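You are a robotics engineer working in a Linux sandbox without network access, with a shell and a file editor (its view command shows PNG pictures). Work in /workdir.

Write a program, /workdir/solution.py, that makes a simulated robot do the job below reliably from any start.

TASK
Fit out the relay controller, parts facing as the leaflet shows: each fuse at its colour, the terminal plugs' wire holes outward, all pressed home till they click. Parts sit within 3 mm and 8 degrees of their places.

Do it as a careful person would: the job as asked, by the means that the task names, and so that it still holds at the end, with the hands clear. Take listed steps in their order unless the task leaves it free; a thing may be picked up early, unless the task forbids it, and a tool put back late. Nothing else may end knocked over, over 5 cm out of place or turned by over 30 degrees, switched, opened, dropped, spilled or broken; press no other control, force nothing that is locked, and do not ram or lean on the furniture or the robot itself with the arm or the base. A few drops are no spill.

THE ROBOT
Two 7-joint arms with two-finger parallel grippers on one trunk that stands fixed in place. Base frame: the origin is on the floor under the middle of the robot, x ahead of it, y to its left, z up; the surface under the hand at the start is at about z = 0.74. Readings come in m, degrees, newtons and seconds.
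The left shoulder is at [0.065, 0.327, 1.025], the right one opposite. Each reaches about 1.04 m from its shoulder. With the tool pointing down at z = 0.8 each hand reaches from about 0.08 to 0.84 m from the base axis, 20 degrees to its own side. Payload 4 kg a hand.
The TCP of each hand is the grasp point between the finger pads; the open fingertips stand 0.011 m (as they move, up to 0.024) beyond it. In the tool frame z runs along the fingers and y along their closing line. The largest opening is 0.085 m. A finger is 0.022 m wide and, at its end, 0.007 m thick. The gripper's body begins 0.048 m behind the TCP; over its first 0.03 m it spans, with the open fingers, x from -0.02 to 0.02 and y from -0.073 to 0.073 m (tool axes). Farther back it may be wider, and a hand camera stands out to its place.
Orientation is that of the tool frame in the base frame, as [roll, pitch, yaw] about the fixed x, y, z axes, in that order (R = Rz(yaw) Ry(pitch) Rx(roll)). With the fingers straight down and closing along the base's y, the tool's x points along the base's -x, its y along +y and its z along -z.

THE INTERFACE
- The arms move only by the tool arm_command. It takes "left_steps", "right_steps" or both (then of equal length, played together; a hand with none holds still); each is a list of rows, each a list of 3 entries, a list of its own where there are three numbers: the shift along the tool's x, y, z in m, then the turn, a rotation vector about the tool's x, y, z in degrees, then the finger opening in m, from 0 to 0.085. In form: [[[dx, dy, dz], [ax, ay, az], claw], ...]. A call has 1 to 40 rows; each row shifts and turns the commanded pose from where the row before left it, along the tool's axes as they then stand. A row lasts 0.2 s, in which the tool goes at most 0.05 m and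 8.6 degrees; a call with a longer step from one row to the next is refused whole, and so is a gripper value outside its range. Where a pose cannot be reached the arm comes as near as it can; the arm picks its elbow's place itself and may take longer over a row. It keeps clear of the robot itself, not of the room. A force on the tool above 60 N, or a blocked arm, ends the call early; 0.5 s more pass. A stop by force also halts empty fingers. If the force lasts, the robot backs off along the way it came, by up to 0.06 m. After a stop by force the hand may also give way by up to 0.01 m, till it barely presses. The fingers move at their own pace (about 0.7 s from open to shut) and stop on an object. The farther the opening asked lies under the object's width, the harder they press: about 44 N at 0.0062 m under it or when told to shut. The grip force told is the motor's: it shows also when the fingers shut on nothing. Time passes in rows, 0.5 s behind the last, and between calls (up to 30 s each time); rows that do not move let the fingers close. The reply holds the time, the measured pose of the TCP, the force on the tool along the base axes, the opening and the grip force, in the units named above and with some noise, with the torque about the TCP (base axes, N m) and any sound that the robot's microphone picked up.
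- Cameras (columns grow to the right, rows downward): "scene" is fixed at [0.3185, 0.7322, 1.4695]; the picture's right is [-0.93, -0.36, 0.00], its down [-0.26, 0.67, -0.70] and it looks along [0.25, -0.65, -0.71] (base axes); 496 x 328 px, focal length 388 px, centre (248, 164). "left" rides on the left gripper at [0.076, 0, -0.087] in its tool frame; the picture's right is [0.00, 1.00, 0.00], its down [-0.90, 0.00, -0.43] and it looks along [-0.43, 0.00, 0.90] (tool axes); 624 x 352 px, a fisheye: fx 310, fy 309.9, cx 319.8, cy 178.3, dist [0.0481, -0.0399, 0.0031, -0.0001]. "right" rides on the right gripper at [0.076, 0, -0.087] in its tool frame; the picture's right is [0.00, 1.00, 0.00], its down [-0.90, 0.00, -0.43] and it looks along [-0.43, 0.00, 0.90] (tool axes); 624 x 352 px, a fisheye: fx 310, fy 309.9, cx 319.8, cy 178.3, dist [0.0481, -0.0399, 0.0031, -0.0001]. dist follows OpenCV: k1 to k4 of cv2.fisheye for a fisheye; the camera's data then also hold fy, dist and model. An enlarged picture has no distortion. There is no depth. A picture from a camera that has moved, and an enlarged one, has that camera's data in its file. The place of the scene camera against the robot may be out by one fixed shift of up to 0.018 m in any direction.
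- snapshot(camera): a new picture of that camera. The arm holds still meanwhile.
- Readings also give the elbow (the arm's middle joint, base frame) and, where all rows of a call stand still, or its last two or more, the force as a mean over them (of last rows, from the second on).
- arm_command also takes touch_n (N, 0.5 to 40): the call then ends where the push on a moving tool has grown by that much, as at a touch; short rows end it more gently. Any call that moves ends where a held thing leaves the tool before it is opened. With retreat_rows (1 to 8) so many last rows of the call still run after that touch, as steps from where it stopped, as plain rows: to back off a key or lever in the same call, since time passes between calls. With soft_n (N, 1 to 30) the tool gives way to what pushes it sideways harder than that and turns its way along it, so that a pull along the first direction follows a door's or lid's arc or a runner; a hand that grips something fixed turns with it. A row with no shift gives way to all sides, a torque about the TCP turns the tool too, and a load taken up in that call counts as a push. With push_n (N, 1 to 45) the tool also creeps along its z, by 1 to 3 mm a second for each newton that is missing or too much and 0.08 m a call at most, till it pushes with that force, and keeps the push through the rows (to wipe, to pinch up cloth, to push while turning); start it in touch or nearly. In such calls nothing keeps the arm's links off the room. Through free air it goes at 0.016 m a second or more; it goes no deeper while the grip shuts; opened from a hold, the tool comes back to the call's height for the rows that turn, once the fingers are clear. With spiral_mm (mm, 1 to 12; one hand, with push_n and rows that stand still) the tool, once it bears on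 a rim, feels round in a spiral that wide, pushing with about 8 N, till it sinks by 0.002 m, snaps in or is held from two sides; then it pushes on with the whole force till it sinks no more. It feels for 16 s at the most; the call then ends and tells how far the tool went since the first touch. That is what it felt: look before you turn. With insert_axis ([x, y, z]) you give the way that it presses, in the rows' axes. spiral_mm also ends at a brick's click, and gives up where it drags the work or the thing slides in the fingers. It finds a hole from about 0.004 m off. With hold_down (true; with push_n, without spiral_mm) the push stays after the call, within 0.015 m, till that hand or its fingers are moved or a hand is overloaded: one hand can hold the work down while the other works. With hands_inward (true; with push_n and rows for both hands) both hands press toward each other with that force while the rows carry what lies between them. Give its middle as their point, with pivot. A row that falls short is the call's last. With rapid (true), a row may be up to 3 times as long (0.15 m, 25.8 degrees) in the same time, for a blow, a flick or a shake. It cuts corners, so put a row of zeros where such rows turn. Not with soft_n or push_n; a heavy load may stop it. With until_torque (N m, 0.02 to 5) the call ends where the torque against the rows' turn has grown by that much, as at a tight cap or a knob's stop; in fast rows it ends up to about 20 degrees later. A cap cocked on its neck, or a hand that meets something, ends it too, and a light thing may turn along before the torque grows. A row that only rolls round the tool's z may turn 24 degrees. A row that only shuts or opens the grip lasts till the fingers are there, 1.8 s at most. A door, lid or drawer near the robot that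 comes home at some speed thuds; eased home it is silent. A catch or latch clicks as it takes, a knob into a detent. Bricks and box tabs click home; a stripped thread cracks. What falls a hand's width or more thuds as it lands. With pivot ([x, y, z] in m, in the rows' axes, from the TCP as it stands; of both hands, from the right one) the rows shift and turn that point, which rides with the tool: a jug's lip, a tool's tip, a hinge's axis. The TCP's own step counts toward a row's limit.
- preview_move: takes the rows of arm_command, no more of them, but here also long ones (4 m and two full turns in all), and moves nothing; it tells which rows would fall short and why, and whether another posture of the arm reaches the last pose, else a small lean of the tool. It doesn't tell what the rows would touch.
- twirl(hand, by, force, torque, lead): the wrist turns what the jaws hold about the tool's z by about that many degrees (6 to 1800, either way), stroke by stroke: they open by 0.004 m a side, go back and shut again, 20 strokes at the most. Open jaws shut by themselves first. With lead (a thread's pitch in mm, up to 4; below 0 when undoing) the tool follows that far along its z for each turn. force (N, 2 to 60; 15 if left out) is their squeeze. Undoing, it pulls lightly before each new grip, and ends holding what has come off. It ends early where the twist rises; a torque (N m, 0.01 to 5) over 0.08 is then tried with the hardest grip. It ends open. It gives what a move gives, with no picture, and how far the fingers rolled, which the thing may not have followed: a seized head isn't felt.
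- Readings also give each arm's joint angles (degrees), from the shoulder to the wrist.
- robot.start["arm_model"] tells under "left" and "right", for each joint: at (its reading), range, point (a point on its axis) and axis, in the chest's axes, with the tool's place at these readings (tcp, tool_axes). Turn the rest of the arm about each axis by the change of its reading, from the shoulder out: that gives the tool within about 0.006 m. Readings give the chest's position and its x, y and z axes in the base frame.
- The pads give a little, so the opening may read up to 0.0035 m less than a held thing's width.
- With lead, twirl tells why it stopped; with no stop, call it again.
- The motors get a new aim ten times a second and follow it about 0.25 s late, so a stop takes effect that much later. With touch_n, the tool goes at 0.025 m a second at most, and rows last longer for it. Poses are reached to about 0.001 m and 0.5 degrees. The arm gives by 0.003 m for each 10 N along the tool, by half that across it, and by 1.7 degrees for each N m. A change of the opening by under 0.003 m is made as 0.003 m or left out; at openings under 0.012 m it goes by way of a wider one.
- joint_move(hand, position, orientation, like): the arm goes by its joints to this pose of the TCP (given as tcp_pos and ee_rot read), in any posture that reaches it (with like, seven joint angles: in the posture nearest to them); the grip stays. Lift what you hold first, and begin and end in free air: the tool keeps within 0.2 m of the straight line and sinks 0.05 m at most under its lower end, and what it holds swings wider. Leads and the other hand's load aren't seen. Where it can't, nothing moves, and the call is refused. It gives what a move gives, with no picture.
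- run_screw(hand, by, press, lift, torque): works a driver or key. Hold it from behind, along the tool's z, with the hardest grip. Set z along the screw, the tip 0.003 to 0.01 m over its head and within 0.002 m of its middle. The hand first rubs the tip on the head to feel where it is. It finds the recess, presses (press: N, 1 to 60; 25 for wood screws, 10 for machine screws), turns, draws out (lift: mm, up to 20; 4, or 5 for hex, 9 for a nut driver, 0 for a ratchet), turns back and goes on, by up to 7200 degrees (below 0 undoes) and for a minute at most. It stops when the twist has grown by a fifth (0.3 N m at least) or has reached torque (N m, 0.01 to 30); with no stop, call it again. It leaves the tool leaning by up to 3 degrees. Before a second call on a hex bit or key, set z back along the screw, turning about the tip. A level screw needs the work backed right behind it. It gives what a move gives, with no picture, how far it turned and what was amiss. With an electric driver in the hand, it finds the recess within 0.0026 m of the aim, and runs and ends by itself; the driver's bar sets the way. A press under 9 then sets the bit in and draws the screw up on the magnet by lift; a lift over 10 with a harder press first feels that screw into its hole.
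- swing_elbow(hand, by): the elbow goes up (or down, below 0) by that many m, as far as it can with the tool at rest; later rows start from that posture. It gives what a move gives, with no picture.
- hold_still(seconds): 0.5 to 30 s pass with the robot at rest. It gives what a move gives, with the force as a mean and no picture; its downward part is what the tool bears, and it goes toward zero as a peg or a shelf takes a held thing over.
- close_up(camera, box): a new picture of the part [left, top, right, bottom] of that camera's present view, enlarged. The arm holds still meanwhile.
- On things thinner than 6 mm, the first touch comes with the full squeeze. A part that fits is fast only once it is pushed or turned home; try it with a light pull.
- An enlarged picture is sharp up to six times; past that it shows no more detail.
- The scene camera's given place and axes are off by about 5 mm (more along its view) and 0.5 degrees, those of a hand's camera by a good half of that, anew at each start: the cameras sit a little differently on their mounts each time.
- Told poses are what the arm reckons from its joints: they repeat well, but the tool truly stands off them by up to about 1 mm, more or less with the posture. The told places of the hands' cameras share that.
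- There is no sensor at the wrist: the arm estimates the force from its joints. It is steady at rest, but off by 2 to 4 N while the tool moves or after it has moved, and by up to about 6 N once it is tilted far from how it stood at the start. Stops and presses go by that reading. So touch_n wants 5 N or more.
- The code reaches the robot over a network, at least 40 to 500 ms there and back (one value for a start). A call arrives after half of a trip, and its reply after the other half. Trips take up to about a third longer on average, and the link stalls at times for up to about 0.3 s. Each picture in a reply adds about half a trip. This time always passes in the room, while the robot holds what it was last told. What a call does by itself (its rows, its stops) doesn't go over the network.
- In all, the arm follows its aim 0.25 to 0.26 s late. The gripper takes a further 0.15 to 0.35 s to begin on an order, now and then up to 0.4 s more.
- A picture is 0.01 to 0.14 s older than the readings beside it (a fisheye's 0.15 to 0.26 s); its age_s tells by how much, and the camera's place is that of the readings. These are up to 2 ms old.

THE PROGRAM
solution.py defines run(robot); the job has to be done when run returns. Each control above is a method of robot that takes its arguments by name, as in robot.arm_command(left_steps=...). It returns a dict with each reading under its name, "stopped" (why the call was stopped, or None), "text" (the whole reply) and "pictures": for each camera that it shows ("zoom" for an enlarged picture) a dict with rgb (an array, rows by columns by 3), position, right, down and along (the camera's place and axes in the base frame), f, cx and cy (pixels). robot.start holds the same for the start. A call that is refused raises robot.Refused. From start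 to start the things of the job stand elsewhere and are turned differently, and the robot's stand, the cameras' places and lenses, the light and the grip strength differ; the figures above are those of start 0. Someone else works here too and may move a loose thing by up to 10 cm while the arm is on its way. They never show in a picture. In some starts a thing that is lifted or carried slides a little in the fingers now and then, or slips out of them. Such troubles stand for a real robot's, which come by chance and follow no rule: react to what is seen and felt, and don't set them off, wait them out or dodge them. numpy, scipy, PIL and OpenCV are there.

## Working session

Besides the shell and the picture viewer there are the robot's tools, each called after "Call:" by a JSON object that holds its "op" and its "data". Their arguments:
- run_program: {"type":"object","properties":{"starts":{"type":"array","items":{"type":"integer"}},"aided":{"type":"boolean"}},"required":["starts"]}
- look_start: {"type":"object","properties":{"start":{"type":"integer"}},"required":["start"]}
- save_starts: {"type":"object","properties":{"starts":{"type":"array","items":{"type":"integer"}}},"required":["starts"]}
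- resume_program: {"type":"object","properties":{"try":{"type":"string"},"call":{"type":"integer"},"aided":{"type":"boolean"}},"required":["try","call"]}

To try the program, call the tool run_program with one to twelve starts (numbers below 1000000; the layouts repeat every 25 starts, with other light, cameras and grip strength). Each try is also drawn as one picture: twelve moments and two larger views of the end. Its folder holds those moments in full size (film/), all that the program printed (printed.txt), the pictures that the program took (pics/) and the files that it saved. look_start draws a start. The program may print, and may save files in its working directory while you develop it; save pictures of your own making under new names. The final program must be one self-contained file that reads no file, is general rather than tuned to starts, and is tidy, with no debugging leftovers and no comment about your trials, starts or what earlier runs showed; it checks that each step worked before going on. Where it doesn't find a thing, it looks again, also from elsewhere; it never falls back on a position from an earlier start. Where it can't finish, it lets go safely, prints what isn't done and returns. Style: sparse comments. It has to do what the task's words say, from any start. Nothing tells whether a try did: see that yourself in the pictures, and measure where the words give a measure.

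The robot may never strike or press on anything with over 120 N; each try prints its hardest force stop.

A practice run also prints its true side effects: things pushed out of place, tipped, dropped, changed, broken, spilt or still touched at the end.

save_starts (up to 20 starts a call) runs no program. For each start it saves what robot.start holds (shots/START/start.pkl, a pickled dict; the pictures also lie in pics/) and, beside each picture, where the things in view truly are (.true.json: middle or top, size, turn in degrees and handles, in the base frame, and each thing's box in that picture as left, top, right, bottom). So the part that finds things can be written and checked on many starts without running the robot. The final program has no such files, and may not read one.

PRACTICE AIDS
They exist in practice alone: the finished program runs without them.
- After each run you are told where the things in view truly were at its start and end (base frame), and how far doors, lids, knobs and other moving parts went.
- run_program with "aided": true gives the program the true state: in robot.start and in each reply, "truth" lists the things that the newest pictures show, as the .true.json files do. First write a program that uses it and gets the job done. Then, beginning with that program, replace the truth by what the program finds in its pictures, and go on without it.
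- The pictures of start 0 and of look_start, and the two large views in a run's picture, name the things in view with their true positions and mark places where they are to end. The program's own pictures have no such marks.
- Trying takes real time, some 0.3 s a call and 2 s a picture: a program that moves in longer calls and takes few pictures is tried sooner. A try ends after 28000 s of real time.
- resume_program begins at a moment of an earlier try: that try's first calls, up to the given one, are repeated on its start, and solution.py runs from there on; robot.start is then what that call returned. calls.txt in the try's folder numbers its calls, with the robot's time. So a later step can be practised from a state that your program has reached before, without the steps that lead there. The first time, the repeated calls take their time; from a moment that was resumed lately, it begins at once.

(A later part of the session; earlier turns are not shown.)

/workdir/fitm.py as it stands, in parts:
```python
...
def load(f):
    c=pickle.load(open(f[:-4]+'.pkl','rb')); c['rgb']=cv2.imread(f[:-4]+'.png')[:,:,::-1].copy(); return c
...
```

```bash
cd /workdir && cat src/d_things.py src/e_pictures.py src/f_hand.py
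```

```text
# ---------------------------------------------------------------- the parts and the furniture

class Kind:
    """A sort of part; its origin is where it rests on its socket, z up."""

    def __init__(self, blocks, turns=(0,), spacing=0.7):
        self.shape, self.turns = Shape(blocks, spacing), [pose(rot(EZ, a)) for a in turns]
        self.colour = self.shape.stuffs[0]
        self.stuffs = np.unique(self.shape.stuffs)
        self.cell = self.shape.reach / 9
        self.tenon, self.top = -self.shape.lo[2], self.shape.hi[2]

    @cached_property
    def hull(self):
        points = self.shape.skin(2.5 * MM)[0]
        return points[ConvexHull(points).vertices]

    @cached_property
    def body(self):
        points = self.shape.skin(4 * MM)[0]
        return points[points[:, 2] > -1e-6]

    @cached_property
    def rests(self):
        """The part's directions that can point up while it lies still."""
        boxes = self.shape.boxes
        centre = np.average(boxes.mean(1), 0, np.prod(boxes[:, 1] - boxes[:, 0], 1))
        ups = [EZ]
        for up in -ConvexHull(self.hull).equations[:, :3]:
            heights = self.hull @ up
            feet = ((self.hull - centre) @ toward(EZ, up))[heights < heights.min() + 0.2 * MM, :2]
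            stands = ConvexHull(feet, qhull_options="QJ").equations[:, 2].max() < -0.3 * MM
            if stands and (np.array(ups) @ up).max() < 0.999:
                ups.append(up)
        return np.array(ups)

    @cached_property
    def templates(self):
        """Lines of sight all round, and for each the share of every stuff in a grid of cells."""
        k = np.arange(240) + 0.5
        z, a = 1 - k / 120, k * 2.39996
        sights = np.stack([np.sqrt(1 - z * z) * np.cos(a), np.sqrt(1 - z * z) * np.sin(a), z], 1)
        frames = np.array([toward(EZ, s) for s in sights])
        steps = (np.arange(38) - 18.5) * self.cell / 2
        rays = grid(steps, steps, [-0.1]).reshape(-1, 3)
        met = np.array([self.shape.cast(self.shape.middle + rays @ F.T, np.tile(F[:, 2], (len(rays), 1)))[1] for F in frames])
        shares = (met.reshape(-1, 19, 2, 19, 2, 1) == self.stuffs).mean((2, 4), dtype=np.float32)
        return frames, shares.reshape(len(frames), -1)

    @cached_property
    def area(self):
        return self.templates[1].sum(1).mean() * self.cell ** 2

    def apart(self, A, B):
        """Distance and angle between two poses, alike turns of the part not counted."""
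        return (np.linalg.norm(apply(A, self.shape.middle) - apply(B, self.shape.middle)),
                min(gap(A @ S, B)[1] for S in self.turns))


def module(colour, size, *blocks):
    return Kind([block(colour, size, (0, 1.6), bevel=0.2), block("black", (20, 8), (-9, 0)), *blocks])


FUSE_COLOURS = ("red", "blue", "yellow", "green")
PARTS = {f"{c} fuse": Kind([block(c, (18.4, 4.9), (0, 10.3), bevel=0.4), block(c, (19.1, 5.3), (10.3, 12.4), bevel=0.4),
                            *(block("metal", (5.3, 0.9), (-6.5, 0), (x, 0)) for x in (-4.7, 4.7))], (0, 180), 0.5)
         for c in FUSE_COLOURS}
PARTS["plug"] = Kind([block("green", (21.1, 12.5), (0, 14), bevel=0.5), block("green", (19, 7), (-8, 0), bevel=0.4),
                      *(block("metal", 3.6, (14,), (x, 0.4)) for x in (-7.5, -2.5, 2.5, 7.5)),
                      *(block("black", (3.6, 0), (2.5, 9.5), (x, -6.25)) for x in (-7.5, -2.5, 2.5, 7.5))], spacing=0.6)
PARTS["display module"] = module("blue", (48, 30), block("black", (44, 20), (1.6, 9.5), (0, -3), 0.3),
                                 block("olive", (39, 15), (9.5,), (0, -3)), block("metal", (22, 3), (1.6, 5.4), (0, 11), 0.3))
PARTS["control module"] = module("purple", (50, 28), block("metal", (20.2, 20.2), (1.6, 9.4), (-13, 0), 0.3),
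                                 block("black", (14, 12), (1.6, 2.8), (12, 0)))
PARTS["radio module"] = module("red", (30, 28), block("metal", (18.2, 20.2), (1.6, 9.6), (-3, 0), 0.3),
                               block("orange", 5, (1.6, 20), (11, 9), 0.3))
PARTS["knob"] = Kind([block("metal", 19, (0, 11), bevel=0.2), block("metal", 18, (11, 15.7), bevel=1),
                      block("metal", 13, (15.7,))], range(0, 360, 15))
PARTS["relay"] = Kind([block("orange", (21, 27), (3, 31), bevel=1), block("black", (21, 26.7), (0, 3), bevel=0.3),
                       *(block("yellow", (4.9, 1.3), (-9, 0), (x, y)) for x in (-5.2, 5.2) for y in (-7, 7))], (0, 180))

# The board's origin is the middle of its top; its plugs' side is -y.
COLUMNS = (-98, -57, -16, 25)
MODULE_PLACES = {"display module": (86, 46), "control module": (86, -2), "radio module": (68, -50)}
BOARD_HEIGHT = 12.6 * MM
BOARD = Shape([
    block("laminate", (249.6, 149.6), (-1.6, 0)), block("grey", (283, 160), (-12.6, -9.6)),
    *(block("black", (25, 31), (0, 11), (x, 38), 0.5) for x in COLUMNS),
    *(block("black", (24, 10), (0, 8.5), (x, -10), 0.5) for x in COLUMNS),
    *(block("paper", (22.4, 7.3), (0,), (x, -23)) for x in COLUMNS),
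    *(block("green", (25.6, 13.5), (0, 10), (x, -54), 0.3) for x in COLUMNS),
    *(block("laminate", (20.7, 8.8), (10,), (x, -54)) for x in COLUMNS),
    *(block("black", (26.4, 14.5), (0, 10), at, 0.3) for at in MODULE_PLACES.values()),
    block("metal", (13, 13), (0, 5.8), (108, -50)), block("metal", 6, (5.8, 19.5), (108, -50))], 2)
RACKS = [Shape([block("grey", (196, width), (0, height), bevel=0.3),
                *(block("black", pocket, (height,), (x, 0)) for x in places)], 2)
         for width, height, pocket, places in (
             (29, 11.5, (15.8, 2), (-72, -24, 24, 72)), (33, 13, (20.8, 8.8), (-72, -24, 24, 72)),
             (42.5, 14.5, (17.2, 16), (-72, -24, 24, 72)), (48.6, 13.5, (21.7, 9.9), (-67, 6, 71)))]
LEAFLET = Shape([block("paper", (420, 297), (-2, 0), (0, 148.5))], 4)
LEAFLET_FOOT = Shape([block("paper", (420, 195), (0, 1), (0, 97.5))], 4)
LEAFLET_SLOPE = pose(rot(EX, 60))


# ---------------------------------------------------------------- pictures

def sample(image, uv, how=cv2.INTER_LINEAR):
    flat = np.asarray(uv, np.float32).reshape(-1, 2)
    padded = np.zeros((-(-len(flat) // 512) * 512 or 512, 2), np.float32)
    padded[:len(flat)] = flat
    out = cv2.remap(image, padded.reshape(-1, 512, 2), None, how, borderMode=cv2.BORDER_REPLICATE)
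    return out.reshape(len(padded), -1)[:len(flat)].reshape(np.shape(uv)[:-1] + image.shape[2:])


def camera_pose(picture):
    R = np.stack([picture["right"], picture["down"], picture["along"]], 1)
    return pose(Rotation.from_matrix(R).as_matrix(), picture["position"])


LEVELS = np.linspace(np.log(12), np.log(267), 48)


@cache
def likelihoods():
    """For each colour, in steps of its logarithm, how likely each stuff is to show it."""
    def split(tone):
        return tone - tone.mean(-1, keepdims=True), tone.mean(-1)
    tint, light = split(grid(LEVELS, LEVELS, LEVELS).reshape(-1, 3).astype(np.float32))
    table = np.zeros((len(light), len(STUFFS)), np.float32)
    for k, (colour, spread, gloss) in enumerate(PALETTE.values()):
        for shade, share in ((1, 0.8), (0.5, 0.2)):
            for white, weight in ((0, 1), (20, gloss + 0.1), (50, gloss), (100, gloss / 2), (220, gloss / 4)):
                centre, level = split(np.log(np.minimum(vec(*colour) * shade + white, 255) + 12))
                strength = np.linalg.norm(centre)
                along = (tint - centre) @ unit(centre)
                wide, narrow = 0.045 + 0.16 * strength, 0.045 + 0.06 * strength
                off = ((tint - centre) ** 2).sum(1) - along ** 2
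                far = (along / wide) ** 2 + off / narrow ** 2 + ((light - level) / spread) ** 2
                table[:, k] += share * weight / (wide * narrow * spread) * (1 + far / 8) ** -6
        table[:, k] /= table[:, k].sum()
    return np.log(table * len(light) + 0.3)


class View:
    """A pinhole picture, its camera's pose, and the screens that ride in front of that camera."""

    def __init__(self, picture, shift=np.zeros(3), gain=np.ones(3), screens=()):
        self.f, self.centre = picture["f"], vec(picture["cx"], picture["cy"]) - 0.5
        self.size = vec(*picture["rgb"].shape[1::-1])
        self.T = camera_pose(picture) @ pose(p=shift)
        self.rgb = cv2.GaussianBlur(picture["rgb"], (0, 0), 0.7)
        self.gain, self.screens = gain, list(screens)

    @property
    def eye(self):
        return self.T[:3, 3]

    def project(self, points):
        p = apply(inv(self.T), points)
        return self.centre + self.f * p[..., :2] / np.maximum(p[..., 2:], 0.01)

    def shows(self, uv, border=3):
        return ((uv >= border) & (uv <= self.size - 1 - border)).all(-1)

    def on_level(self, uv, z):
        m = (np.asarray(uv, float) - self.centre) / self.f
        d = np.concatenate([m, np.ones_like(m[..., :1])], -1) @ self.T[:3, :3].T
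        return self.eye + d * (z - self.eye[2]) / np.minimum(d[..., 2:], -1e-3)

    def scale(self, point):
        """Pixels to a metre at that point."""
        return self.f / max(apply(inv(self.T), point)[2], 0.01)

    def tone(self, uv):
        return np.log(sample(self.rgb, uv).astype(np.float32) + 12)

    def stuffs(self, uv):
        """The log-likelihood of each stuff at these pixels."""
        rgb = sample(self.rgb, uv)
        tone = np.log(rgb * np.where(rgb.min(-1, keepdims=True) > 225, 1, self.gain) + 12)
        i = np.clip((tone - LEVELS[0]) / (LEVELS[1] - LEVELS[0]) + 0.5, 0, 47).astype(int)
        return likelihoods()[i @ (48 * 48, 48, 1)]


class Edges:
    """The edges in one picture that lie near those of a posed shape."""

    def __init__(self, shape, T, view, reach, screens=(), most=500):
        p, d, crease = shape.outline(apply(inv(T), view.eye))
        uv = view.project(apply(T, p))
        i = np.flatnonzero(view.shows(uv))
        i = i[~hidden(apply(T, p[i]), view.eye, [*screens, *view.screens])]
        self.share = len(i) / max(len(p), 1)
        i = i[::1 + len(i) // most]
        self.view, self.points, uv = view, p[i], uv[i]
        along = unit(view.project(apply(T, p[i] + d[i] * 1e-4)) - uv)
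        self.normal = along[:, ::-1] * vec(-1, 1)
        self.scale = view.scale(apply(T, p[i].mean(0) if len(i) else shape.middle))
        pixels = max(2.0, reach * self.scale)
        pitch = max(0.7, pixels / 12)
        t = np.arange(-np.ceil(pixels / pitch) - 3, np.ceil(pixels / pitch) + 4) * pitch
        spread = vec(-1, 0, 1) * max(1.2, 0.35 * MM * self.scale)
        taps = uv[:, None, None] + t[:, None, None] * self.normal[:, None, None] + spread[:, None] * along[:, None, None]
        change = ndimage.gaussian_filter1d(view.tone(taps).mean(2), max(0.8, 0.08 * MM * self.scale / pitch), 1, 1)
        force = np.linalg.norm(change - 0.6 * change.mean(2, keepdims=True), axis=2)[:, 2:-2]
        force, t = force * max(2.0, 0.3 * MM * self.scale / pitch), t[2:-2]
        peak = (force[:, 1:-1] >= force[:, :-2]) & (force[:, 1:-1] > force[:, 2:])
        merit = peak * np.tanh(force[:, 1:-1] / 0.25) * np.exp(-(t[1:-1] / pixels) ** 2)
        k, rows = merit.argmax(1) + 1, np.arange(len(i))
        a, b, c = force[rows, k - 1], force[rows, k], force[rows, k + 1]
        offset = t[k] + pitch * np.clip((a - c) / (2 * np.minimum(a - 2 * b + c, -1e-9)), -1, 1)
        self.found, self.miss = uv + offset[:, None] * self.normal, offset / self.scale
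        self.trust = np.where(crease[i], 0.5, 1.0)
        self.weight = self.trust * peak[rows, k - 1] * np.clip((b - 0.012) / 0.06, 0, 1)

    def errors(self, T):
        return ((self.view.project(apply(T, self.points)) - self.found) * self.normal).sum(1) / self.scale

    def match(self):
        """The share of the shape's edges that the picture shows in their places."""
        within = max(0.35 * MM, 1.1 / self.scale)
        return (self.weight * np.exp(-(self.miss / within) ** 2)).sum() / (self.trust.sum() + 3)


def refine(shape, T, views, prior, reaches, screens=()):
    """Lays the shape's edges on the pictures'; prior(T) gives a function that tells misfits in units of their spread."""
    for reach in reaches:
        edges = [Edges(shape, T, view, reach * MM, screens) for view in views]
        weights, misfits = np.concatenate([e.weight for e in edges]), prior(T)
        width = 0.45 * max(reach * MM, 1.5 / min(e.scale for e in edges))

        def moved(x):
            turn = from_rotvec(x[3:])
            return T @ pose(turn, x[:3] + shape.middle - turn @ shape.middle)

        def residuals(x):
            return np.concatenate([*(e.errors(moved(x)) / width for e in edges), misfits(moved(x)), x[:3] / 0.004, x[3:] / 0.15])
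        x = np.zeros(6)
        first = residuals(x)
        J = np.stack([(residuals(1e-5 * e) - first) / 1e-5 for e in np.eye(6)], 1)
        for _ in range(3):
            r = first + J @ x
            w = np.ones(len(r))
            w[:len(weights)] = weights / (1 + r[:len(weights)] ** 2) ** 2
            x = x - np.linalg.solve((J.T * w) @ J, (J.T * w) @ r)
        T = moved(x)
    return T


def level_at(z, spread):
    """The prior of a thing that stands level with its origin at that height."""
    return lambda _: lambda T: np.r_[T[2, :2] / 1e-4, (T[2, 3] - z) / spread]


# ---------------------------------------------------------------- the gripper

PAD_HALF, PAD_LENGTH, WIDEST = 11 * MM, 37.5 * MM, 85 * MM


def fingertip(opening):
    """How far the fingertips stand beyond the TCP."""
    return np.sqrt(0.05715 ** 2 - (opening / 2 - 0.0049) ** 2) - 0.0325


def pad_outline(opening):
    """Points on the pads' outline as the hand's camera sees it, and directions that lead off the pads."""
    lines = (((-11, 0.1, -34), (-11, 0.1, -9), (0, -1, 0), 12), ((11, 6.45, -12), (11, 6.45, -7), (0, 1, 0), 6),
             ((10.6, 1.5, -2.5), (10.6, 5, -2.5), (0.85, 0, 0.53), 8), ((-11, 0.8, -36.7), (-11, 3, -36.7), (0, 0, -1), 6))
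    points = np.vstack([np.linspace(a, b, n) for a, b, _, n in lines]) * MM + vec(0, opening / 2, fingertip(opening))
    outward = np.vstack([np.tile(d, (n, 1)) for _, _, d, n in lines])
    return np.vstack([points, points * vec(1, -1, 1)]), np.vstack([outward, outward * vec(1, -1, 1)])


def camera_shift(shots):
    """How far the camera truly sits from its told place, from views of its own fingers with tool pose and opening."""
    shift = np.zeros(3)
    for step, count in ((1.2, 8), (0.5, 4), (0.2, 4), (0.08, 4)):
        steps = np.arange(-count, count + 1) * step * MM
        shifts = shift + grid(steps, steps, steps[::2] * 1.5).reshape(-1, 3)
        contrast = -0.002 * ((shifts / 0.004) ** 2).sum(1)
        for view, tool, opening in shots:
            points, outward = pad_outline(opening)
            moved = apply(tool, points) - (shifts @ view.T[:3, :3].T)[:, None]
            off = outward @ tool[:3, :3].T * max(step, 0.25) * MM
            outer, inner = (view.tone(view.project(moved + s * off)).mean(-1) for s in (1, -1))
            contrast += np.tanh(outer - inner).mean(1)
        shift = shifts[contrast.argmax()]
    return shift, contrast.max() / len(shots)
```

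```bash
cd /workdir && cat src/g_find.py dl.py t6.py rec.py
```

```text
# ---------------------------------------------------------------- finding the furniture

CELL = 3 * MM
GROUND = grid(np.arange(0.2, 1.05, CELL), np.arange(-0.85, 0.7, CELL))


def ground_map(views, z):
    """Seen from above at that height: how much each cell looks like mat, grey, green and black."""
    groups = (("mat",), ("grey", "paper", "metal"), ("laminate", "green"), ("black",))
    points = np.concatenate([GROUND, np.full_like(GROUND[..., :1], z)], -1)
    total, weight = np.zeros(GROUND.shape[:2] + (4,), np.float32), np.full(GROUND.shape[:2], 1e-3, np.float32)
    for view in views:
        uv = view.project(points)
        seen = view.shows(uv)
        chances = np.exp(view.stuffs(uv[seen]))
        chances /= chances.sum(1, keepdims=True)
        near = (0.4 / np.linalg.norm(points[seen] - view.eye, axis=1)) ** 4
        total[seen] += near[:, None] * np.stack([chances[:, [STUFFS.index(s) for s in g]].sum(1) for g in groups], 1)
        weight[seen] += near
    return total / weight[..., None]


def stencil_fit(ground, stencil, reach, yaws):
    """The best score of a stencil (a function of x and y) for each cell, and its yaw."""
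    n = int(reach / CELL)
    cells = grid(*[np.arange(-n, n + 1) * CELL] * 2)
    padded = np.pad(ground, [(n, n), (n, n)] + [(0, 0)] * (ground.ndim - 2))
    best, turn = np.full(ground.shape[:2], -np.inf), np.zeros(ground.shape[:2])
    for yaw in yaws:
        local = cells @ rot(EZ, yaw)[:2, :2]
        score = cv2.matchTemplate(padded, stencil(local[..., 0], local[..., 1]).astype(np.float32), cv2.TM_CCORR)
        best, turn = np.maximum(score, best), np.where(score > best, yaw, turn)
    return best, turn


def peak_pose(score, turn, z):
    at = np.unravel_index(score.argmax(), score.shape)
    return pose(rot(EZ, turn[at]), (*GROUND[at], z)), score[at]


def centre_surround(x, y, length, width, rim=9 * MM):
    off = np.maximum(np.abs(x) - length / 2, np.abs(y) - width / 2)
    inside, around = off < 0, (off > 0) & (off < rim)
    return inside / inside.sum() - around / around.sum()


def covers(T, shape, margin):
    local = (GROUND - T[:2, 3]) @ T[:2, :2]
    return ((local > shape.lo[:2] - margin) & (local < shape.hi[:2] + margin)).all(-1)


def best_views(views, T, shape, count):
    points = apply(T, shape.edges[0][::7])
    return sorted(views, key=lambda v: -v.shows(v.project(points)).mean() * v.scale(T[:3, 3]))[:count]


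def fit_furniture(shape, T, views, reaches, screens=(), spread=0.5 * MM):
    T = refine(shape, T, views, level_at(T[2, 3], spread), reaches, screens)
    edges = [Edges(shape, T, view, MM, screens) for view in views]
    return T, np.average([e.match() for e in edges], weights=[e.share + 1e-6 for e in edges])


def find_board(views, ground):
    def stencil(x, y):
        p = np.stack([x, y, np.full_like(x, 0.1)], -1).reshape(-1, 3)
        black = (BOARD.cast(p, np.tile(-EZ, (len(p), 1)))[1] == STUFFS.index("black")).reshape(x.shape)
        outline = centre_surround(x, y, 0.25, 0.15)
        return np.stack([outline, black / black.sum() - np.maximum(outline, 0)], -1)
    layers = np.stack([ground[..., 2] + ground[..., 3], ground[..., 3]], -1)
    T, score = peak_pose(*stencil_fit(layers, stencil, 0.16, range(0, 360, 5)), TABLE + BOARD_HEIGHT)
    T, match = fit_furniture(BOARD, T, best_views(views, T, BOARD, 4), (7, 5, 3, 2, 1.2, 0.8))
    return T if score > 0.6 and match > 0.2 else None


def find_leaflet(views, board):
    def stencil(x, y):
        return centre_surround(x, y - 0.004, 0.42, 0.012, 0.014) * (y < 0.010)
    ground = ground_map(views, TABLE)
    layer = (ground[..., 1] - ground[..., 0]) * ~covers(board, BOARD, 0.004)
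    T, score = peak_pose(*stencil_fit(layer, stencil, 0.23, range(-130, -49, 2)), TABLE)
    return T if score > 0.7 else None


def find_racks(views, ground, taken):
    layer = ground[..., 1] + ground[..., 3] / 2 - ground[..., 0]
    for T, shape in taken:
        layer[covers(T, shape, 0.003)] = 0
    fits = [stencil_fit(layer, lambda x, y: centre_surround(x, y, 0.198, w), 0.115, range(0, 180, 4)) for w in (0.033, 0.048)]
    score, turn = np.maximum(fits[0][0], fits[1][0]), np.where(fits[0][0] > fits[1][0], fits[0][1], fits[1][1])
    racks = []
    for _ in RACKS:
        T, best = peak_pose(score, turn, TABLE)
        if best < 0.8:
            break
        score[covers(T, RACKS[0], 0.02)] = 0
        near = best_views(views, T, RACKS[0], 3)
        tries = [(*fit_furniture(shape, T @ pose(rot(EZ, a)), near, (6, 4, 2.5, 1.5, 1)), shape)
                 for shape, a in [*((s, 0) for s in RACKS), (RACKS[-1], 180)]]
        T, _, shape = max(tries, key=lambda t: t[1])
        racks.append((T, shape))
    return racks


def read_labels(views, board):
    """The fuse colours in the order of the holders."""
    votes = np.zeros((4, 4))
    for view in views:
        for i, x in enumerate(COLUMNS):
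            uv = view.project(apply(board, grid(x + np.linspace(-8, 8, 5), [-25, -23], [0]).reshape(-1, 3) * MM))
            if view.shows(uv).all():
                votes[i] += view.stuffs(uv)[:, [STUFFS.index(c) for c in FUSE_COLOURS]].mean(0)
    return [FUSE_COLOURS[k] for k in linear_sum_assignment(-votes)[1]]
import glob,pickle,sys,json,time,os
def source(*names):
    for f in names: exec(compile(open(f'/workdir/src/{f}.py').read(),f,'exec'),globals())
source(*sorted(os.path.basename(f)[:-3] for f in glob.glob('/workdir/src/*.py')))
np.set_printoptions(precision=2,suppress=True,linewidth=170)
def readlog(d,rgb=True):
    f=open(d+'/log.pkl','rb'); L=[]
    while True:
        try: L.append(pickle.load(f))
        except EOFError: break
    files=[x for x in sorted(glob.glob(d+'/pics/*.png'),key=lambda x:int(os.path.basename(x).split('_')[0])) if not os.path.basename(x).startswith('000')]
    k=0
    for i,(name,kw,o) in enumerate(L):
        if not isinstance(o,dict): continue
        for c,p in o['pictures'].items():
            if i==0: p['file']=f'{d}/pics/000_{c}.png'
            else: p['file']=files[k] if k<len(files) else None; k+=1
            if rgb and p['file'] and os.path.exists(p['file']): p['rgb']=cv2.imread(p['file'])[:,:,::-1].copy()
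    return L
def tcp(o,h): return pose(Rotation.from_euler('xyz',o[h+'_ee_rot'],degrees=True).as_matrix(),o[h+'_tcp_pos'])
def survey(s):
    L=readlog(glob.glob(f'/workdir/runs/01[12]_start{s}')[0]); own={'left':[],'right':[]}; tiles=[]; snaps=[]; last=None
    for name,kw,o in L:
        if not isinstance(o,dict): print('refused',s,name,o); continue
        if 'left_tcp_pos' in o: last=o
        if name in('close_up','snapshot'):
            p=list(o['pictures'].values())[0]; h=kw['camera']; p.update(hand=h,tool=tcp(last,h),w=last[h+'_gripper_width'])
            (snaps if name=='snapshot' else own[h] if kw['box'][1]==130 else tiles).append(p)
    truth=json.load(open(f'/workdir/shots/{s%25}/pics/000_scene.true.json'))['things']
    return dict(own=own,tiles=tiles,snaps=snaps,truth=truth,start=L[0][2])
def sheet(ims,out,cols=3,s=1.0):
    ims=[cv2.resize(i,None,fx=s,fy=s,interpolation=cv2.INTER_AREA) for i in ims]
    h=max(i.shape[0] for i in ims); w=max(i.shape[1] for i in ims)
    M=np.zeros((h*-(-len(ims)//cols),w*cols,3),np.uint8)
    for k,i in enumerate(ims): M[k//cols*h:k//cols*h+i.shape[0],k%cols*w:k%cols*w+i.shape[1]]=i if i.ndim==3 else i[...,None]
    cv2.imwrite(out,M[:,:,::-1])
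def label(im,t,at=(4,16),col=(255,255,0),s=0.55):
    im=np.ascontiguousarray(im); cv2.putText(im,str(t),(int(at[0]),int(at[1])),0,s,col,1,cv2.LINE_AA); return im
def views(s,D=None):
    D=D or survey(s); C=pickle.load(open('/workdir/calib.pkl','rb')); V=[]
    for p in D['tiles']:
        v=View(p,*C[s,p['hand']]); v.hand=p['hand']; v.tool=p['tool']; V.append(v)
    return V,D
def draw(view,shape,T,screens=(),im=None,col=(255,0,255),r=12):
    im=view.rgb.copy() if im is None else im
    e=Edges(shape,T,view,0.0005,screens,most=3000); within=max(0.35*MM,1.1/e.scale)
    for u,w in zip(view.project(apply(T,e.points)),e.weight/e.trust*np.exp(-(e.miss/within)**2)):
        cv2.circle(im,tuple((u*16).round().astype(int)),r,col if w>0.4 else (255,255,0),-1,cv2.LINE_AA,4)
    return im
def crop(view,im,P,half,size=200):
    u=view.project(vec(*P)); k=size/(2*half*view.scale(vec(*P)))
    return cv2.warpAffine(im,np.array([[k,0,size/2-k*u[0]],[0,k,size/2-k*u[1]]]),(size,size),flags=cv2.INTER_LINEAR)
from dl import *
cv2.setNumThreads(1)
out={}; ims=[]
for s in map(int,sys.argv[2:]):
    V,D=views(s); t=time.time()
    g=ground_map(V,TABLE+BOARD_HEIGHT); B=find_board(V,g); t1=time.time()
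    Lf=find_leaflet(V,B); t2=time.time()
    R=find_racks(V,g,[(B,BOARD)]+([(Lf,LEAFLET_FOOT)] if Lf is not None else [])); t3=time.time()
    print(s,B[:3,3]*1000,round(heading(B[:3,0]),2),''.join(c[0] for c in read_labels(V,B)),'leaf',Lf is not None and (Lf[:2,3].round(2).tolist(),round(heading(Lf[:3,0]))),'racks',[RACKS.index(r[1]) for r in R],np.round([t1-t,t2-t1,t3-t2],1))
    out[s]=B,Lf,[(T,RACKS.index(sh)) for T,sh in R]
    im=np.ascontiguousarray((np.clip(g[...,:3]@np.array([[0,0,.6],[.8,.8,.8],[0,.7,0]]),0,1)*255).astype(np.uint8))
    for T,sh in [(B,BOARD),*R]+([(Lf,LEAFLET_FOOT)] if Lf is not None else []):
        c=apply(T,[[sh.lo[0],sh.lo[1],0],[sh.hi[0],sh.lo[1],0],[sh.hi[0],sh.hi[1],0],[sh.lo[0],sh.hi[1],0]])[:,:2]
        cv2.polylines(im,[((c-GROUND[0,0])/CELL*16)[:,::-1].round().astype(np.int32)],True,(255,0,0),1,cv2.LINE_AA,4)
    ims.append(label(im[::-1,::-1].copy(),s))
sheet(ims,f'v/{sys.argv[1]}.png',4); pickle.dump(out,open(f'furn_{sys.argv[1]}.pkl','wb'))


# DEV recorder
import pickle as _pickle
class _Rec:
    def __init__(s, robot):
        s._r = robot; s.start = robot.start; s.Refused = robot.Refused; s._f = open('log.pkl', 'wb'); s._n = 0
        s._put('start', {}, robot.start)
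    def _put(s, name, k, o):
        if isinstance(o, dict):
            o = dict(o); o['pictures'] = {c: {a: b for a, b in p.items() if a != 'rgb'} for c, p in o.get('pictures', {}).items()}
        _pickle.dump((name, k, o), s._f); s._f.flush()
    def __getattr__(s, name):
        def call(**k):
            s._n += 1
            try: o = getattr(s._r, name)(**k)
            except s.Refused as e:
                s._put(name, k, str(e)); raise
            s._put(name, k, o); return o
        return call
_run = run
def run(robot):
    _run(_Rec(robot))
```

```bash
cd /workdir && cat solution.py dev2.py old_vision.py | head -400; python3 -c "
import json
d=json.load(open('shots/0/pics/000_scene.true.json'))
for t in d['things']: print(t)
"
```

```text
"""Fits fuses, terminal plugs, modules, knob and relays to the relay controller."""
import numpy as np
import cv2
from scipy import ndimage
from scipy.optimize import least_squares
from scipy.spatial.transform import Rotation

MM = 0.001
HANDS = ("left", "right")
EX, EY, EZ = np.eye(3)


def vec(*v):
    return np.array(v, float)


def unit(v):
    return v / (np.linalg.norm(v) + 1e-12)


def rot(axis, degrees):
    x, y, z = unit(np.asarray(axis, float))
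    k = np.array([[0, -z, y], [z, 0, -x], [-y, x, 0]])
    a = np.radians(degrees)
    return np.eye(3) + np.sin(a) * k + (1 - np.cos(a)) * (k @ k)


def rotvec(R):
    return Rotation.from_matrix(R).as_rotvec()


def from_rotvec(v):
    return rot(v, np.degrees(np.linalg.norm(v)))


def angle(R):
    return float(np.degrees(np.arccos(np.clip((np.trace(R) - 1) / 2, -1, 1))))


def wrap(degrees):
    return (degrees + 180) % 360 - 180


def heading(v):
    return float(np.degrees(np.arctan2(v[1], v[0])))


def pose(R=None, p=(0, 0, 0)):
    T = np.eye(4)
    if R is not None:
        T[:3, :3] = R
    T[:3, 3] = p
    return T


def inv(T):
    return pose(T[:3, :3].T, -T[:3, :3].T @ T[:3, 3])


def apply(T, points):
    return np.asarray(points) @ T[:3, :3].T + T[:3, 3]


def shifted(T, by):
    return pose(T[:3, :3], T[:3, 3] + by)


def gap(A, B):
    """Distance and angle between two poses."""
    return float(np.linalg.norm(A[:3, 3] - B[:3, 3])), angle(A[:3, :3].T @ B[:3, :3])


def blend(A, B, share):
    turn = from_rotvec(share * rotvec(A[:3, :3].T @ B[:3, :3]))
    return pose(A[:3, :3] @ turn, A[:3, 3] + share * (B[:3, 3] - A[:3, 3]))


def downward(yaw=0.0, lean=0.0, roll=0.0):
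    """Tool axes, fingers down; at yaw 0 the camera is on the robot's side and lean points the fingers ahead."""
    return rot(EZ, yaw) @ rot(EY, -lean) @ rot(EX, roll) @ np.diag([-1.0, 1.0, -1.0])


# ---------------------------------------------------------------- arm kinematics

class Kinematics:
    def __init__(self, model, chest):
        self.limits = np.array(model["range"], float)
        self.axes = np.array([unit(np.array(a)) for a in model["axis"]]) @ chest[:3, :3].T
        self.points = apply(chest, model["point"])
        self.tool = chest @ pose(np.array(model["tool_axes"]).T, model["tcp"])
        self.tool, self.points, self.axes = self.chain(-np.array(model["at"]))
        self.tool[:3, :3] = Rotation.from_matrix(self.tool[:3, :3]).as_matrix()
        self.signs = np.sign(self.axes.sum(1))
        z = self.points[:, 2]
        self.shoulder = vec(*self.points[0, :2], z[1])
        self.upper, self.fore, self.hand = z[3] - z[1], z[5] - z[3], self.tool[2, 3] - z[5]
        self.side = np.sign(self.shoulder[1])

    def chain(self, q):
        """Tool pose, joint places and joint axes."""
        R, t = np.eye(3), np.zeros(3)
        points, axes = np.empty((7, 3)), np.empty((7, 3))
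        for i in range(7):
            points[i], axes[i] = R @ self.points[i] + t, R @ self.axes[i]
            Q = rot(self.axes[i], q[i])
            t = t + R @ (self.points[i] - Q @ self.points[i])
            R = R @ Q
        return pose(R, t) @ self.tool, points, axes

    def refine(self, T, q):
        q = np.array(q, float)
        for _ in range(14):
            now, points, axes = self.chain(q)
            error = np.r_[T[:3, 3] - now[:3, 3], 0.3 * rotvec(T[:3, :3] @ now[:3, :3].T)]
            if np.abs(error).max() < 5e-5:
                return q
            J = np.vstack([np.cross(axes, now[:3, 3] - points).T, 0.3 * axes.T])
            step = np.degrees(J.T @ np.linalg.solve(J @ J.T + 1e-5 * np.eye(6), error))
            q += step * min(1.0, 20 / np.abs(step).max())
        return None

    def strain(self, q):
        """Cost of standing near a joint's end or near a singular posture."""
        q = np.atleast_2d(q)
        room = np.minimum(q - self.limits[:, 0], self.limits[:, 1] - q)
        cost = (np.maximum(0, 1 - room / vec(30, 20, 30, 22, 30, 18, 25)) ** 2).sum(1) * 6
        cost += 3 * np.maximum(0, 1 - np.abs(q[:, 5]) / 25) ** 2 + 2 * np.maximum(0, 1 - np.abs(q[:, 1]) / 18) ** 2
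        return np.where(room.min(1) < 4, np.inf, cost)

    def rough(self, T):
        """Elbow-up postures of an arm without link offsets, with their costs."""
        reach = T[:3, 3] - self.hand * T[:3, 2] - self.shoulder
        d = np.linalg.norm(reach)
        if not 0.2 < d < self.upper + self.fore - 0.003:
            return np.zeros((0, 7)), np.zeros(0)
        ahead = reach / d
        up = unit(EZ - ahead * ahead[2])
        swivel = np.radians(np.arange(-30, 71, 10.0))
        along = (self.upper ** 2 - self.fore ** 2 + d * d) / (2 * d)
        out = np.outer(np.cos(swivel), up) + np.outer(np.sin(swivel), self.side * np.cross(up, ahead))
        elbow = along * ahead + np.sqrt(max(self.upper ** 2 - along ** 2, 0)) * out

        def aim(v):
            a = np.stack([np.arctan2(v[:, 1], v[:, 0]), np.arctan2(np.hypot(v[:, 0], v[:, 1]), v[:, 2])], 1)
            return a, Rotation.from_euler("ZY", a).as_matrix()
        a12, R2 = aim(elbow)
        a34, R4 = aim(np.einsum("nji,nj->ni", R2, reach - elbow))
        M = np.transpose(R2 @ R4, (0, 2, 1)) @ T[:3, :3] @ self.tool[:3, :3].T
        a56, R6 = aim(M[:, :, 2])
        M = np.transpose(R6, (0, 2, 1)) @ M
        q = np.degrees(np.hstack([a12, a34, a56, np.arctan2(M[:, 1, :1], M[:, 0, :1])]))
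        flipped = q * vec(1, 1, 1, 1, 1, -1, 1) + vec(0, 0, 0, 0, 180, 0, 180)
        q = wrap(np.vstack([q, flipped]) * self.signs)
        low = np.maximum(0, 0.10 - elbow[:, 2]) * 30
        cost = self.strain(q) + np.tile(((np.degrees(swivel) - 15) / 35) ** 2 + low, 2) + (q[:, 4] / 130) ** 2
        return q, cost

    def cost(self, T):
        costs = self.rough(T)[1]
        return float(costs.min()) if len(costs) else np.inf

    def solve(self, T, near=None, then=()):
        """A comfortable posture at T from which the poses in 'then' can be followed."""
        q, cost = self.rough(T)
        if near is not None and len(q):
            cost = cost + (np.abs(q - near) / 200).sum(1)
        best = (np.inf, None)
        for i in np.argsort(cost)[:6]:
            if cost[i] > best[0] or not np.isfinite(cost[i]):
                break
            exact = last = self.refine(T, q[i])
            total, before = cost[i], T
            for goal in (T, *then):
                steps = 1 + int(max(np.array(gap(before, goal)) / (0.08, 25)))
                for k in range(steps):
                    last = None if last is None else self.refine(blend(before, goal, (k + 1) / steps), last)
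                total += np.inf if last is None else 0.5 * self.strain(last)[0]
                before = goal
            if total < best[0]:
                best = (total, exact)
        return best[1]

import pickle,time
np.set_printoptions(precision=4,suppress=True,linewidth=170)
def proj(c,P):
    d=P-c['position']; x=d@c['right']; y=d@c['down']; z=d@c['along']
    if c.get('model')=='fisheye':
        r=np.hypot(x,y)+1e-12; t=np.arctan2(r,z); k=c['dist']
        td=t*(1+k[0]*t**2+k[1]*t**4+k[2]*t**6+k[3]*t**8)
        return c['cx']+c['f']*td*x/r, c['cy']+c['fy']*td*y/r
    return c['cx']+c['f']*x/z, c['cy']+c['f']*y/z
class H:
    def __init__(s,robot,model=None):
        s.r=robot; s.last=robot.start; s.n=0
        st=model or robot.start
        s.K={h:Kinematics(st['arm_model'][h],pose(np.array(st['chest axes']).T,st['chest position'])) for h in HANDS}
        s.g={h:min(0.085,robot.start[h+'_gripper_width']) for h in HANDS}
        s.c={}
        for h in HANDS:
            c=st['pictures'][h]; T=s.T(h,st)
            s.c[h]=dict(c,**{k:T[:3,:3].T@c[k] for k in('right','down','along')}); s.c[h]['position']=apply(inv(T),c['position'])
    def T(s,h,o=None):
        o=o or s.last
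        return pose(Rotation.from_euler('xyz',o[h+'_ee_rot'],degrees=True).as_matrix(),o[h+'_tcp_pos'])
    def cam(s,h):
        c=s.c[h]; T=s.T(h)
        return dict(c,position=apply(T,c['position']),**{k:T[:3,:3]@c[k] for k in('right','down','along')})
    def rep(s,what,h,T,o,verbose=False):
        t0=s.last['time']; s.last=o; N=s.T(h)
        extra=[l for l in o['text'].split('\n') if l.split(':')[0] not in o and 'allow' not in l]
        if verbose: print(what,h,'t',o['time'],'dt',round(o['time']-t0,1),N[:3,3],'err',np.round((N[:3,3]-T[:3,3])*1000,1),round(gap(N,T)[1],1),o[h+'_joint angles'],'F',o[h+'_force'],'w',o[h+'_gripper_width'],o[h+'_finger_force'],o['stopped'],extra)
        if verbose: print({k:v for k,v in o.items() if k not in('text','pictures','truth')})
        return o
    def go(s,h,T,then=()):
        q=s.K[h].solve(T,np.array(s.last[h+'_joint angles']),then)
        if q is None: print('no ik',h,T); return
        try: o=s.r.joint_move(hand=h,position=T[:3,3].tolist(),orientation=Rotation.from_matrix(T[:3,:3]).as_euler('xyz',degrees=True).tolist(),like=q.tolist())
        except s.r.Refused as e: print('refused',e); return
        0 and print('  like',q.round(1),'dq',np.abs(q-s.last[h+'_joint angles']).max().round())
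        return s.rep('go',h,T,o)
    def rows(s,h,T,g,step):
        A=s.T(h); d,a=gap(A,T); n=int(max(1,np.ceil(d/step),np.ceil(a/8)))
        rows=[]
        for i in range(n):
            Dl=inv(blend(A,T,i/n))@blend(A,T,(i+1)/n)
            rows.append([Dl[:3,3].tolist(),np.degrees(rotvec(Dl[:3,:3])).tolist(),g])
        return rows
    def move(s,h,T,g=None,step=0.03,hold=0,verbose=False,**k):
        if g is None: g=s.g[h]
        s.g[h]=g
        o=s.r.arm_command(**{h+'_steps':s.rows(h,T,g,step)+[[[0,0,0],[0,0,0],g]]*hold},**k)
        return s.rep('move',h,T,o,verbose)
    def grip(s,h,g,n=1,**k):
        s.g[h]=g
        return s.rep('grip',h,s.T(h),s.r.arm_command(**{h+'_steps':[[[0,0,0],[0,0,0],g]]*n},**k))
    def keep(s,tag,h,o,key):
        c=dict(o['pictures'][key]); c['tag']=tag; c['hand']=h
        c['o']={k:v for k,v in s.last.items() if k not in('pictures','text')}
        c['truth']=o.get('truth')
        cv2.imwrite(f'z_{s.n:03d}_{tag}.png',c.pop('rgb')[:,:,::-1]); pickle.dump(c,open(f'z_{s.n:03d}_{tag}.pkl','wb')); s.n+=1
    def zoom(s,h,P,half,tag):
        u,v=proj(s.cam(h),np.array(P))
        b=[int(max(0,u-half)),int(max(0,v-half)),int(min(623,u+half)),int(min(351,v+half))]
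        try: o=s.r.close_up(camera=h,box=b)
        except s.r.Refused as e: print('refused',e,b); return
        s.keep(tag,h,o,'zoom'); return o
    def snap(s,h,tag):
        o=s.r.snapshot(camera=h); s.keep(tag,h,o,h); return o
    def look(s,h,P,yaw,lean,dist,tag,half=45,roll=0,off=0.03):
        R=downward(yaw,lean,roll)
        if s.go(h,pose(R,np.array(P)-R[:,2]*dist-R[:,0]*off)) is None: return
        s.grip(h,s.g[h],2)
        return s.zoom(h,P,half,tag)
def run(robot):
    h=H(robot)
    def still(hand): robot.hold_still(seconds=0.5)
    h.go('left',pose(downward(),[0.36,0.25,1.0]))
    h.go('right',pose(downward(),[0.36,-0.44,1.0]))
    for hand in HANDS:
        for g in (0.04,0.085):
            h.grip(hand,g,1); still(hand)
            robot.close_up(camera=hand,box=[150,130,490,351])
    def col(hand,y,order=1):
        for x,lean in ((.36,0),(.55,0),(.69,15))[::order]:
            h.go(hand,pose(downward(0,lean),[x,y,1.0])); still(hand)
            robot.snapshot(camera=hand)
            for b in ([120,0,350,230],[290,0,520,230]): robot.close_up(camera=hand,box=b)
    col('left',0.25)
    h.go('left',pose(downward(),[0.33,0.42,1.0]))
    col('right',-0.44); col('right',-0.08,-1)


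# DEV recorder
import pickle as _pickle
class _Rec:
    def __init__(s, robot):
        s._r = robot; s.start = robot.start; s.Refused = robot.Refused; s._f = open('log.pkl', 'wb'); s._n = 0
        s._put('start', {}, robot.start)
    def _put(s, name, k, o):
        if isinstance(o, dict):
            o = dict(o); o['pictures'] = {c: {a: b for a, b in p.items() if a != 'rgb'} for c, p in o.get('pictures', {}).items()}
        _pickle.dump((name, k, o), s._f); s._f.flush()
    def __getattr__(s, name):
        def call(**k):
            s._n += 1
            try: o = getattr(s._r, name)(**k)
            except s.Refused as e:
                s._put(name, k, str(e)); raise
            s._put(name, k, o); return o
        return call
_run = run
def run(robot):
    _run(_Rec(robot))
import pickle,time
np.set_printoptions(precision=4,suppress=True,linewidth=170)
def proj(c,P):
    d=P-c['position']; x=d@c['right']; y=d@c['down']; z=d@c['along']
    if c.get('model')=='fisheye':
        r=np.hypot(x,y)+1e-12; t=np.arctan2(r,z); k=c['dist']
        td=t*(1+k[0]*t**2+k[1]*t**4+k[2]*t**6+k[3]*t**8)
        return c['cx']+c['f']*td*x/r, c['cy']+c['fy']*td*y/r
    return c['cx']+c['f']*x/z, c['cy']+c['f']*y/z
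class H:
    def __init__(s,robot,model=None):
        s.r=robot; s.last=robot.start; s.n=0
        st=model or robot.start
        s.K={h:Kinematics(st['arm_model'][h],pose(np.array(st['chest axes']).T,st['chest position'])) for h in HANDS}
        s.g={h:min(0.085,robot.start[h+'_gripper_width']) for h in HANDS}
        s.c={}
        for h in HANDS:
            c=st['pictures'][h]; T=s.T(h,st)
            s.c[h]=dict(c,**{k:T[:3,:3].T@c[k] for k in('right','down','along')}); s.c[h]['position']=apply(inv(T),c['position'])
    def T(s,h,o=None):
        o=o or s.last
        return pose(Rotation.from_euler('xyz',o[h+'_ee_rot'],degrees=True).as_matrix(),o[h+'_tcp_pos'])
    def cam(s,h):
        c=s.c[h]; T=s.T(h)
        return dict(c,position=apply(T,c['position']),**{k:T[:3,:3]@c[k] for k in('right','down','along')})
    def rep(s,what,h,T,o,verbose=False):
        t0=s.last['time']; s.last=o; N=s.T(h)
        extra=[l for l in o['text'].split('\n') if l.split(':')[0] not in o and 'allow' not in l]
        if verbose: print(what,h,'t',o['time'],'dt',round(o['time']-t0,1),N[:3,3],'err',np.round((N[:3,3]-T[:3,3])*1000,1),round(gap(N,T)[1],1),o[h+'_joint angles'],'F',o[h+'_force'],'w',o[h+'_gripper_width'],o[h+'_finger_force'],o['stopped'],extra)
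        if verbose: print({k:v for k,v in o.items() if k not in('text','pictures','truth')})
        return o
    def go(s,h,T,then=()):
        q=s.K[h].solve(T,np.array(s.last[h+'_joint angles']),then)
        if q is None: print('no ik',h,T); return
        try: o=s.r.joint_move(hand=h,position=T[:3,3].tolist(),orientation=Rotation.from_matrix(T[:3,:3]).as_euler('xyz',degrees=True).tolist(),like=q.tolist())
        except s.r.Refused as e: print('refused',e); return
        0 and print('  like',q.round(1),'dq',np.abs(q-s.last[h+'_joint angles']).max().round())
        return s.rep('go',h,T,o)
    def rows(s,h,T,g,step):
        A=s.T(h); d,a=gap(A,T); n=int(max(1,np.ceil(d/step),np.ceil(a/8)))
        rows=[]
        for i in range(n):
            Dl=inv(blend(A,T,i/n))@blend(A,T,(i+1)/n)
            rows.append([Dl[:3,3].tolist(),np.degrees(rotvec(Dl[:3,:3])).tolist(),g])
        return rows
    def move(s,h,T,g=None,step=0.03,hold=0,verbose=False,**k):
        if g is None: g=s.g[h]
        s.g[h]=g
        o=s.r.arm_command(**{h+'_steps':s.rows(h,T,g,step)+[[[0,0,0],[0,0,0],g]]*hold},**k)
        return s.rep('move',h,T,o,verbose)
    def grip(s,h,g,n=1,**k):
        s.g[h]=g
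        return s.rep('grip',h,s.T(h),s.r.arm_command(**{h+'_steps':[[[0,0,0],[0,0,0],g]]*n},**k))
    def keep(s,tag,h,o,key):
        c=dict(o['pictures'][key]); c['tag']=tag; c['hand']=h
        c['o']={k:v for k,v in s.last.items() if k not in('pictures','text')}
        c['truth']=o.get('truth')
        cv2.imwrite(f'z_{s.n:03d}_{tag}.png',c.pop('rgb')[:,:,::-1]); pickle.dump(c,open(f'z_{s.n:03d}_{tag}.pkl','wb')); s.n+=1
    def zoom(s,h,P,half,tag):
        u,v=proj(s.cam(h),np.array(P))
        b=[int(max(0,u-half)),int(max(0,v-half)),int(min(623,u+half)),int(min(351,v+half))]
        try: o=s.r.close_up(camera=h,box=b)
        except s.r.Refused as e: print('refused',e,b); return
        s.keep(tag,h,o,'zoom'); return o
    def snap(s,h,tag):
        o=s.r.snapshot(camera=h); s.keep(tag,h,o,h); return o
    def look(s,h,P,yaw,lean,dist,tag,half=45,roll=0,off=0.03):
        R=downward(yaw,lean,roll)
        if s.go(h,pose(R,np.array(P)-R[:,2]*dist-R[:,0]*off)) is None: return
        s.grip(h,s.g[h],2)
        return s.zoom(h,P,half,tag)

# ---------------------------------------------------------------- pictures and shapes

def sample(image, uv):
    flat = np.asarray(uv, np.float32).reshape(-1, 2)
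    padded = np.zeros((-(-len(flat) // 512) * 512 or 512, 2), np.float32)
    padded[:len(flat)] = flat
    out = cv2.remap(image, padded.reshape(-1, 512, 2), None, cv2.INTER_LINEAR, borderMode=cv2.BORDER_REPLICATE)
    return out.reshape(len(padded), -1)[:len(flat)].reshape(np.shape(uv)[:-1] + image.shape[2:])


def camera_pose(picture):
    R = np.stack([picture["right"], picture["down"], picture["along"]], 1)
    return pose(Rotation.from_matrix(R).as_matrix(), picture["position"])


class Lens:
    def __init__(self, picture):
        self.f = vec(picture["f"], picture.get("fy", picture["f"]))
        self.centre = vec(picture["cx"], picture["cy"]) - 0.5
        self.bend = picture["dist"] if picture.get("model") == "fisheye" else None
        self.size = vec(*picture["rgb"].shape[1::-1])

    def bent(self, t):
        return t * np.polyval(np.r_[self.bend[::-1], 1.0], t * t)

    def project(self, p):
        if self.bend is None:
            return self.centre + self.f * p[..., :2] / np.maximum(p[..., 2:], 1e-3)
        r = np.hypot(p[..., :1], p[..., 1:2]) + 1e-12
        return self.centre + self.f * p[..., :2] / r * self.bent(np.minimum(np.arctan2(r, p[..., 2:]), 1.35))

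    def rays(self, uv):
        m = (np.asarray(uv, float) - self.centre) / self.f
        if self.bend is None:
            d = np.concatenate([m, np.ones_like(m[..., :1])], -1)
{'name': 'red fuse', 'centre': [0.553, 0.198, 0.742], 'size': [0.019, 0.006, 0.019], 'yaw': -171.0, 'tilt': 87, 'foot_top_z': [0.739, 0.746], 'box': [229, 196, 238, 204]}
{'name': 'blue fuse', 'centre': [0.56, 0.437, 0.742], 'size': [0.019, 0.006, 0.019], 'yaw': -57.0, 'tilt': 87, 'foot_top_z': [0.739, 0.746], 'box': [180, 281, 191, 292]}
{'name': 'yellow fuse', 'centre': [0.531, 0.119, 0.745], 'size': [0.019, 0.006, 0.019], 'yaw': -63.0, 'tilt': 87, 'foot_top_z': [0.742, 0.749]}
{'name': 'green fuse', 'centre': [0.58, 0.279, 0.754], 'size': [0.019, 0.006, 0.019], 'yaw': -90.0, 'tilt': 0, 'foot_top_z': [0.744, 0.763], 'box': [206, 214, 212, 224]}
{'name': 'green terminal plug', 'centre': [0.406, 0.311, 0.746], 'size': [0.021, 0.013, 0.022], 'yaw': 138.0, 'tilt': 90, 'foot_top_z': [0.74, 0.753], 'box': [272, 251, 286, 265]}
{'name': 'green terminal plug', 'centre': [0.37, 0.181, 0.746], 'size': [0.021, 0.013, 0.022], 'yaw': 78.0, 'tilt': 90, 'foot_top_z': [0.74, 0.753], 'box': [305, 209, 317, 221]}
{'name': 'green terminal plug', 'centre': [0.423, 0.149, 0.746], 'size': [0.021, 0.013, 0.022], 'yaw': -127.0, 'tilt': 90, 'foot_top_z': [0.74, 0.753], 'box': [287, 193, 299, 205]}
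{'name': 'green terminal plug', 'centre': [0.451, 0.06, 0.746], 'size': [0.021, 0.013, 0.022], 'yaw': 172.0, 'tilt': 90, 'foot_top_z': [0.74, 0.753], 'box': [286, 165, 297, 176]}
{'name': 'blue display module', 'centre': [0.691, 0.074, 0.749], 'size': [0.048, 0.03, 0.019], 'yaw': 132.0, 'tilt': 0, 'foot_top_z': [0.74, 0.759], 'box': [195, 142, 211, 157]}
{'name': 'purple control module', 'centre': [0.654, -0.198, 0.749], 'size': [0.05, 0.028, 0.019], 'yaw': 71.0, 'tilt': 0, 'foot_top_z': [0.74, 0.759]}
{'name': 'red radio module', 'centre': [0.356, -0.022, 0.754], 'size': [0.03, 0.028, 0.029], 'yaw': 125.0, 'tilt': 0, 'foot_top_z': [0.74, 0.769], 'box': [329, 151, 343, 162]}
{'name': 'white knob', 'centre': [0.705, -0.342, 0.748], 'size': [0.019, 0.019, 0.016], 'yaw': 163.0, 'tilt': 0, 'foot_top_z': [0.74, 0.756]}
{'name': 'orange relay', 'centre': [0.738, 0.317, 0.75], 'size': [0.021, 0.027, 0.04], 'yaw': 171.0, 'tilt': 90, 'foot_top_z': [0.74, 0.761], 'box': [129, 205, 150, 224]}
{'name': 'orange relay', 'centre': [0.734, 0.241, 0.75], 'size': [0.021, 0.027, 0.04], 'yaw': -145.0, 'tilt': 90, 'foot_top_z': [0.74, 0.761], 'box': [148, 182, 167, 198]}
{'name': 'orange relay', 'centre': [0.665, 0.231, 0.765], 'size': [0.021, 0.027, 0.04], 'yaw': -90.0, 'tilt': 0, 'foot_top_z': [0.745, 0.785], 'box': [176, 181, 192, 199]}
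{'name': 'orange relay', 'centre': [0.629, 0.164, 0.75], 'size': [0.021, 0.027, 0.04], 'yaw': -88.0, 'tilt': 90, 'foot_top_z': [0.74, 0.761], 'box': [204, 170, 218, 187]}
```

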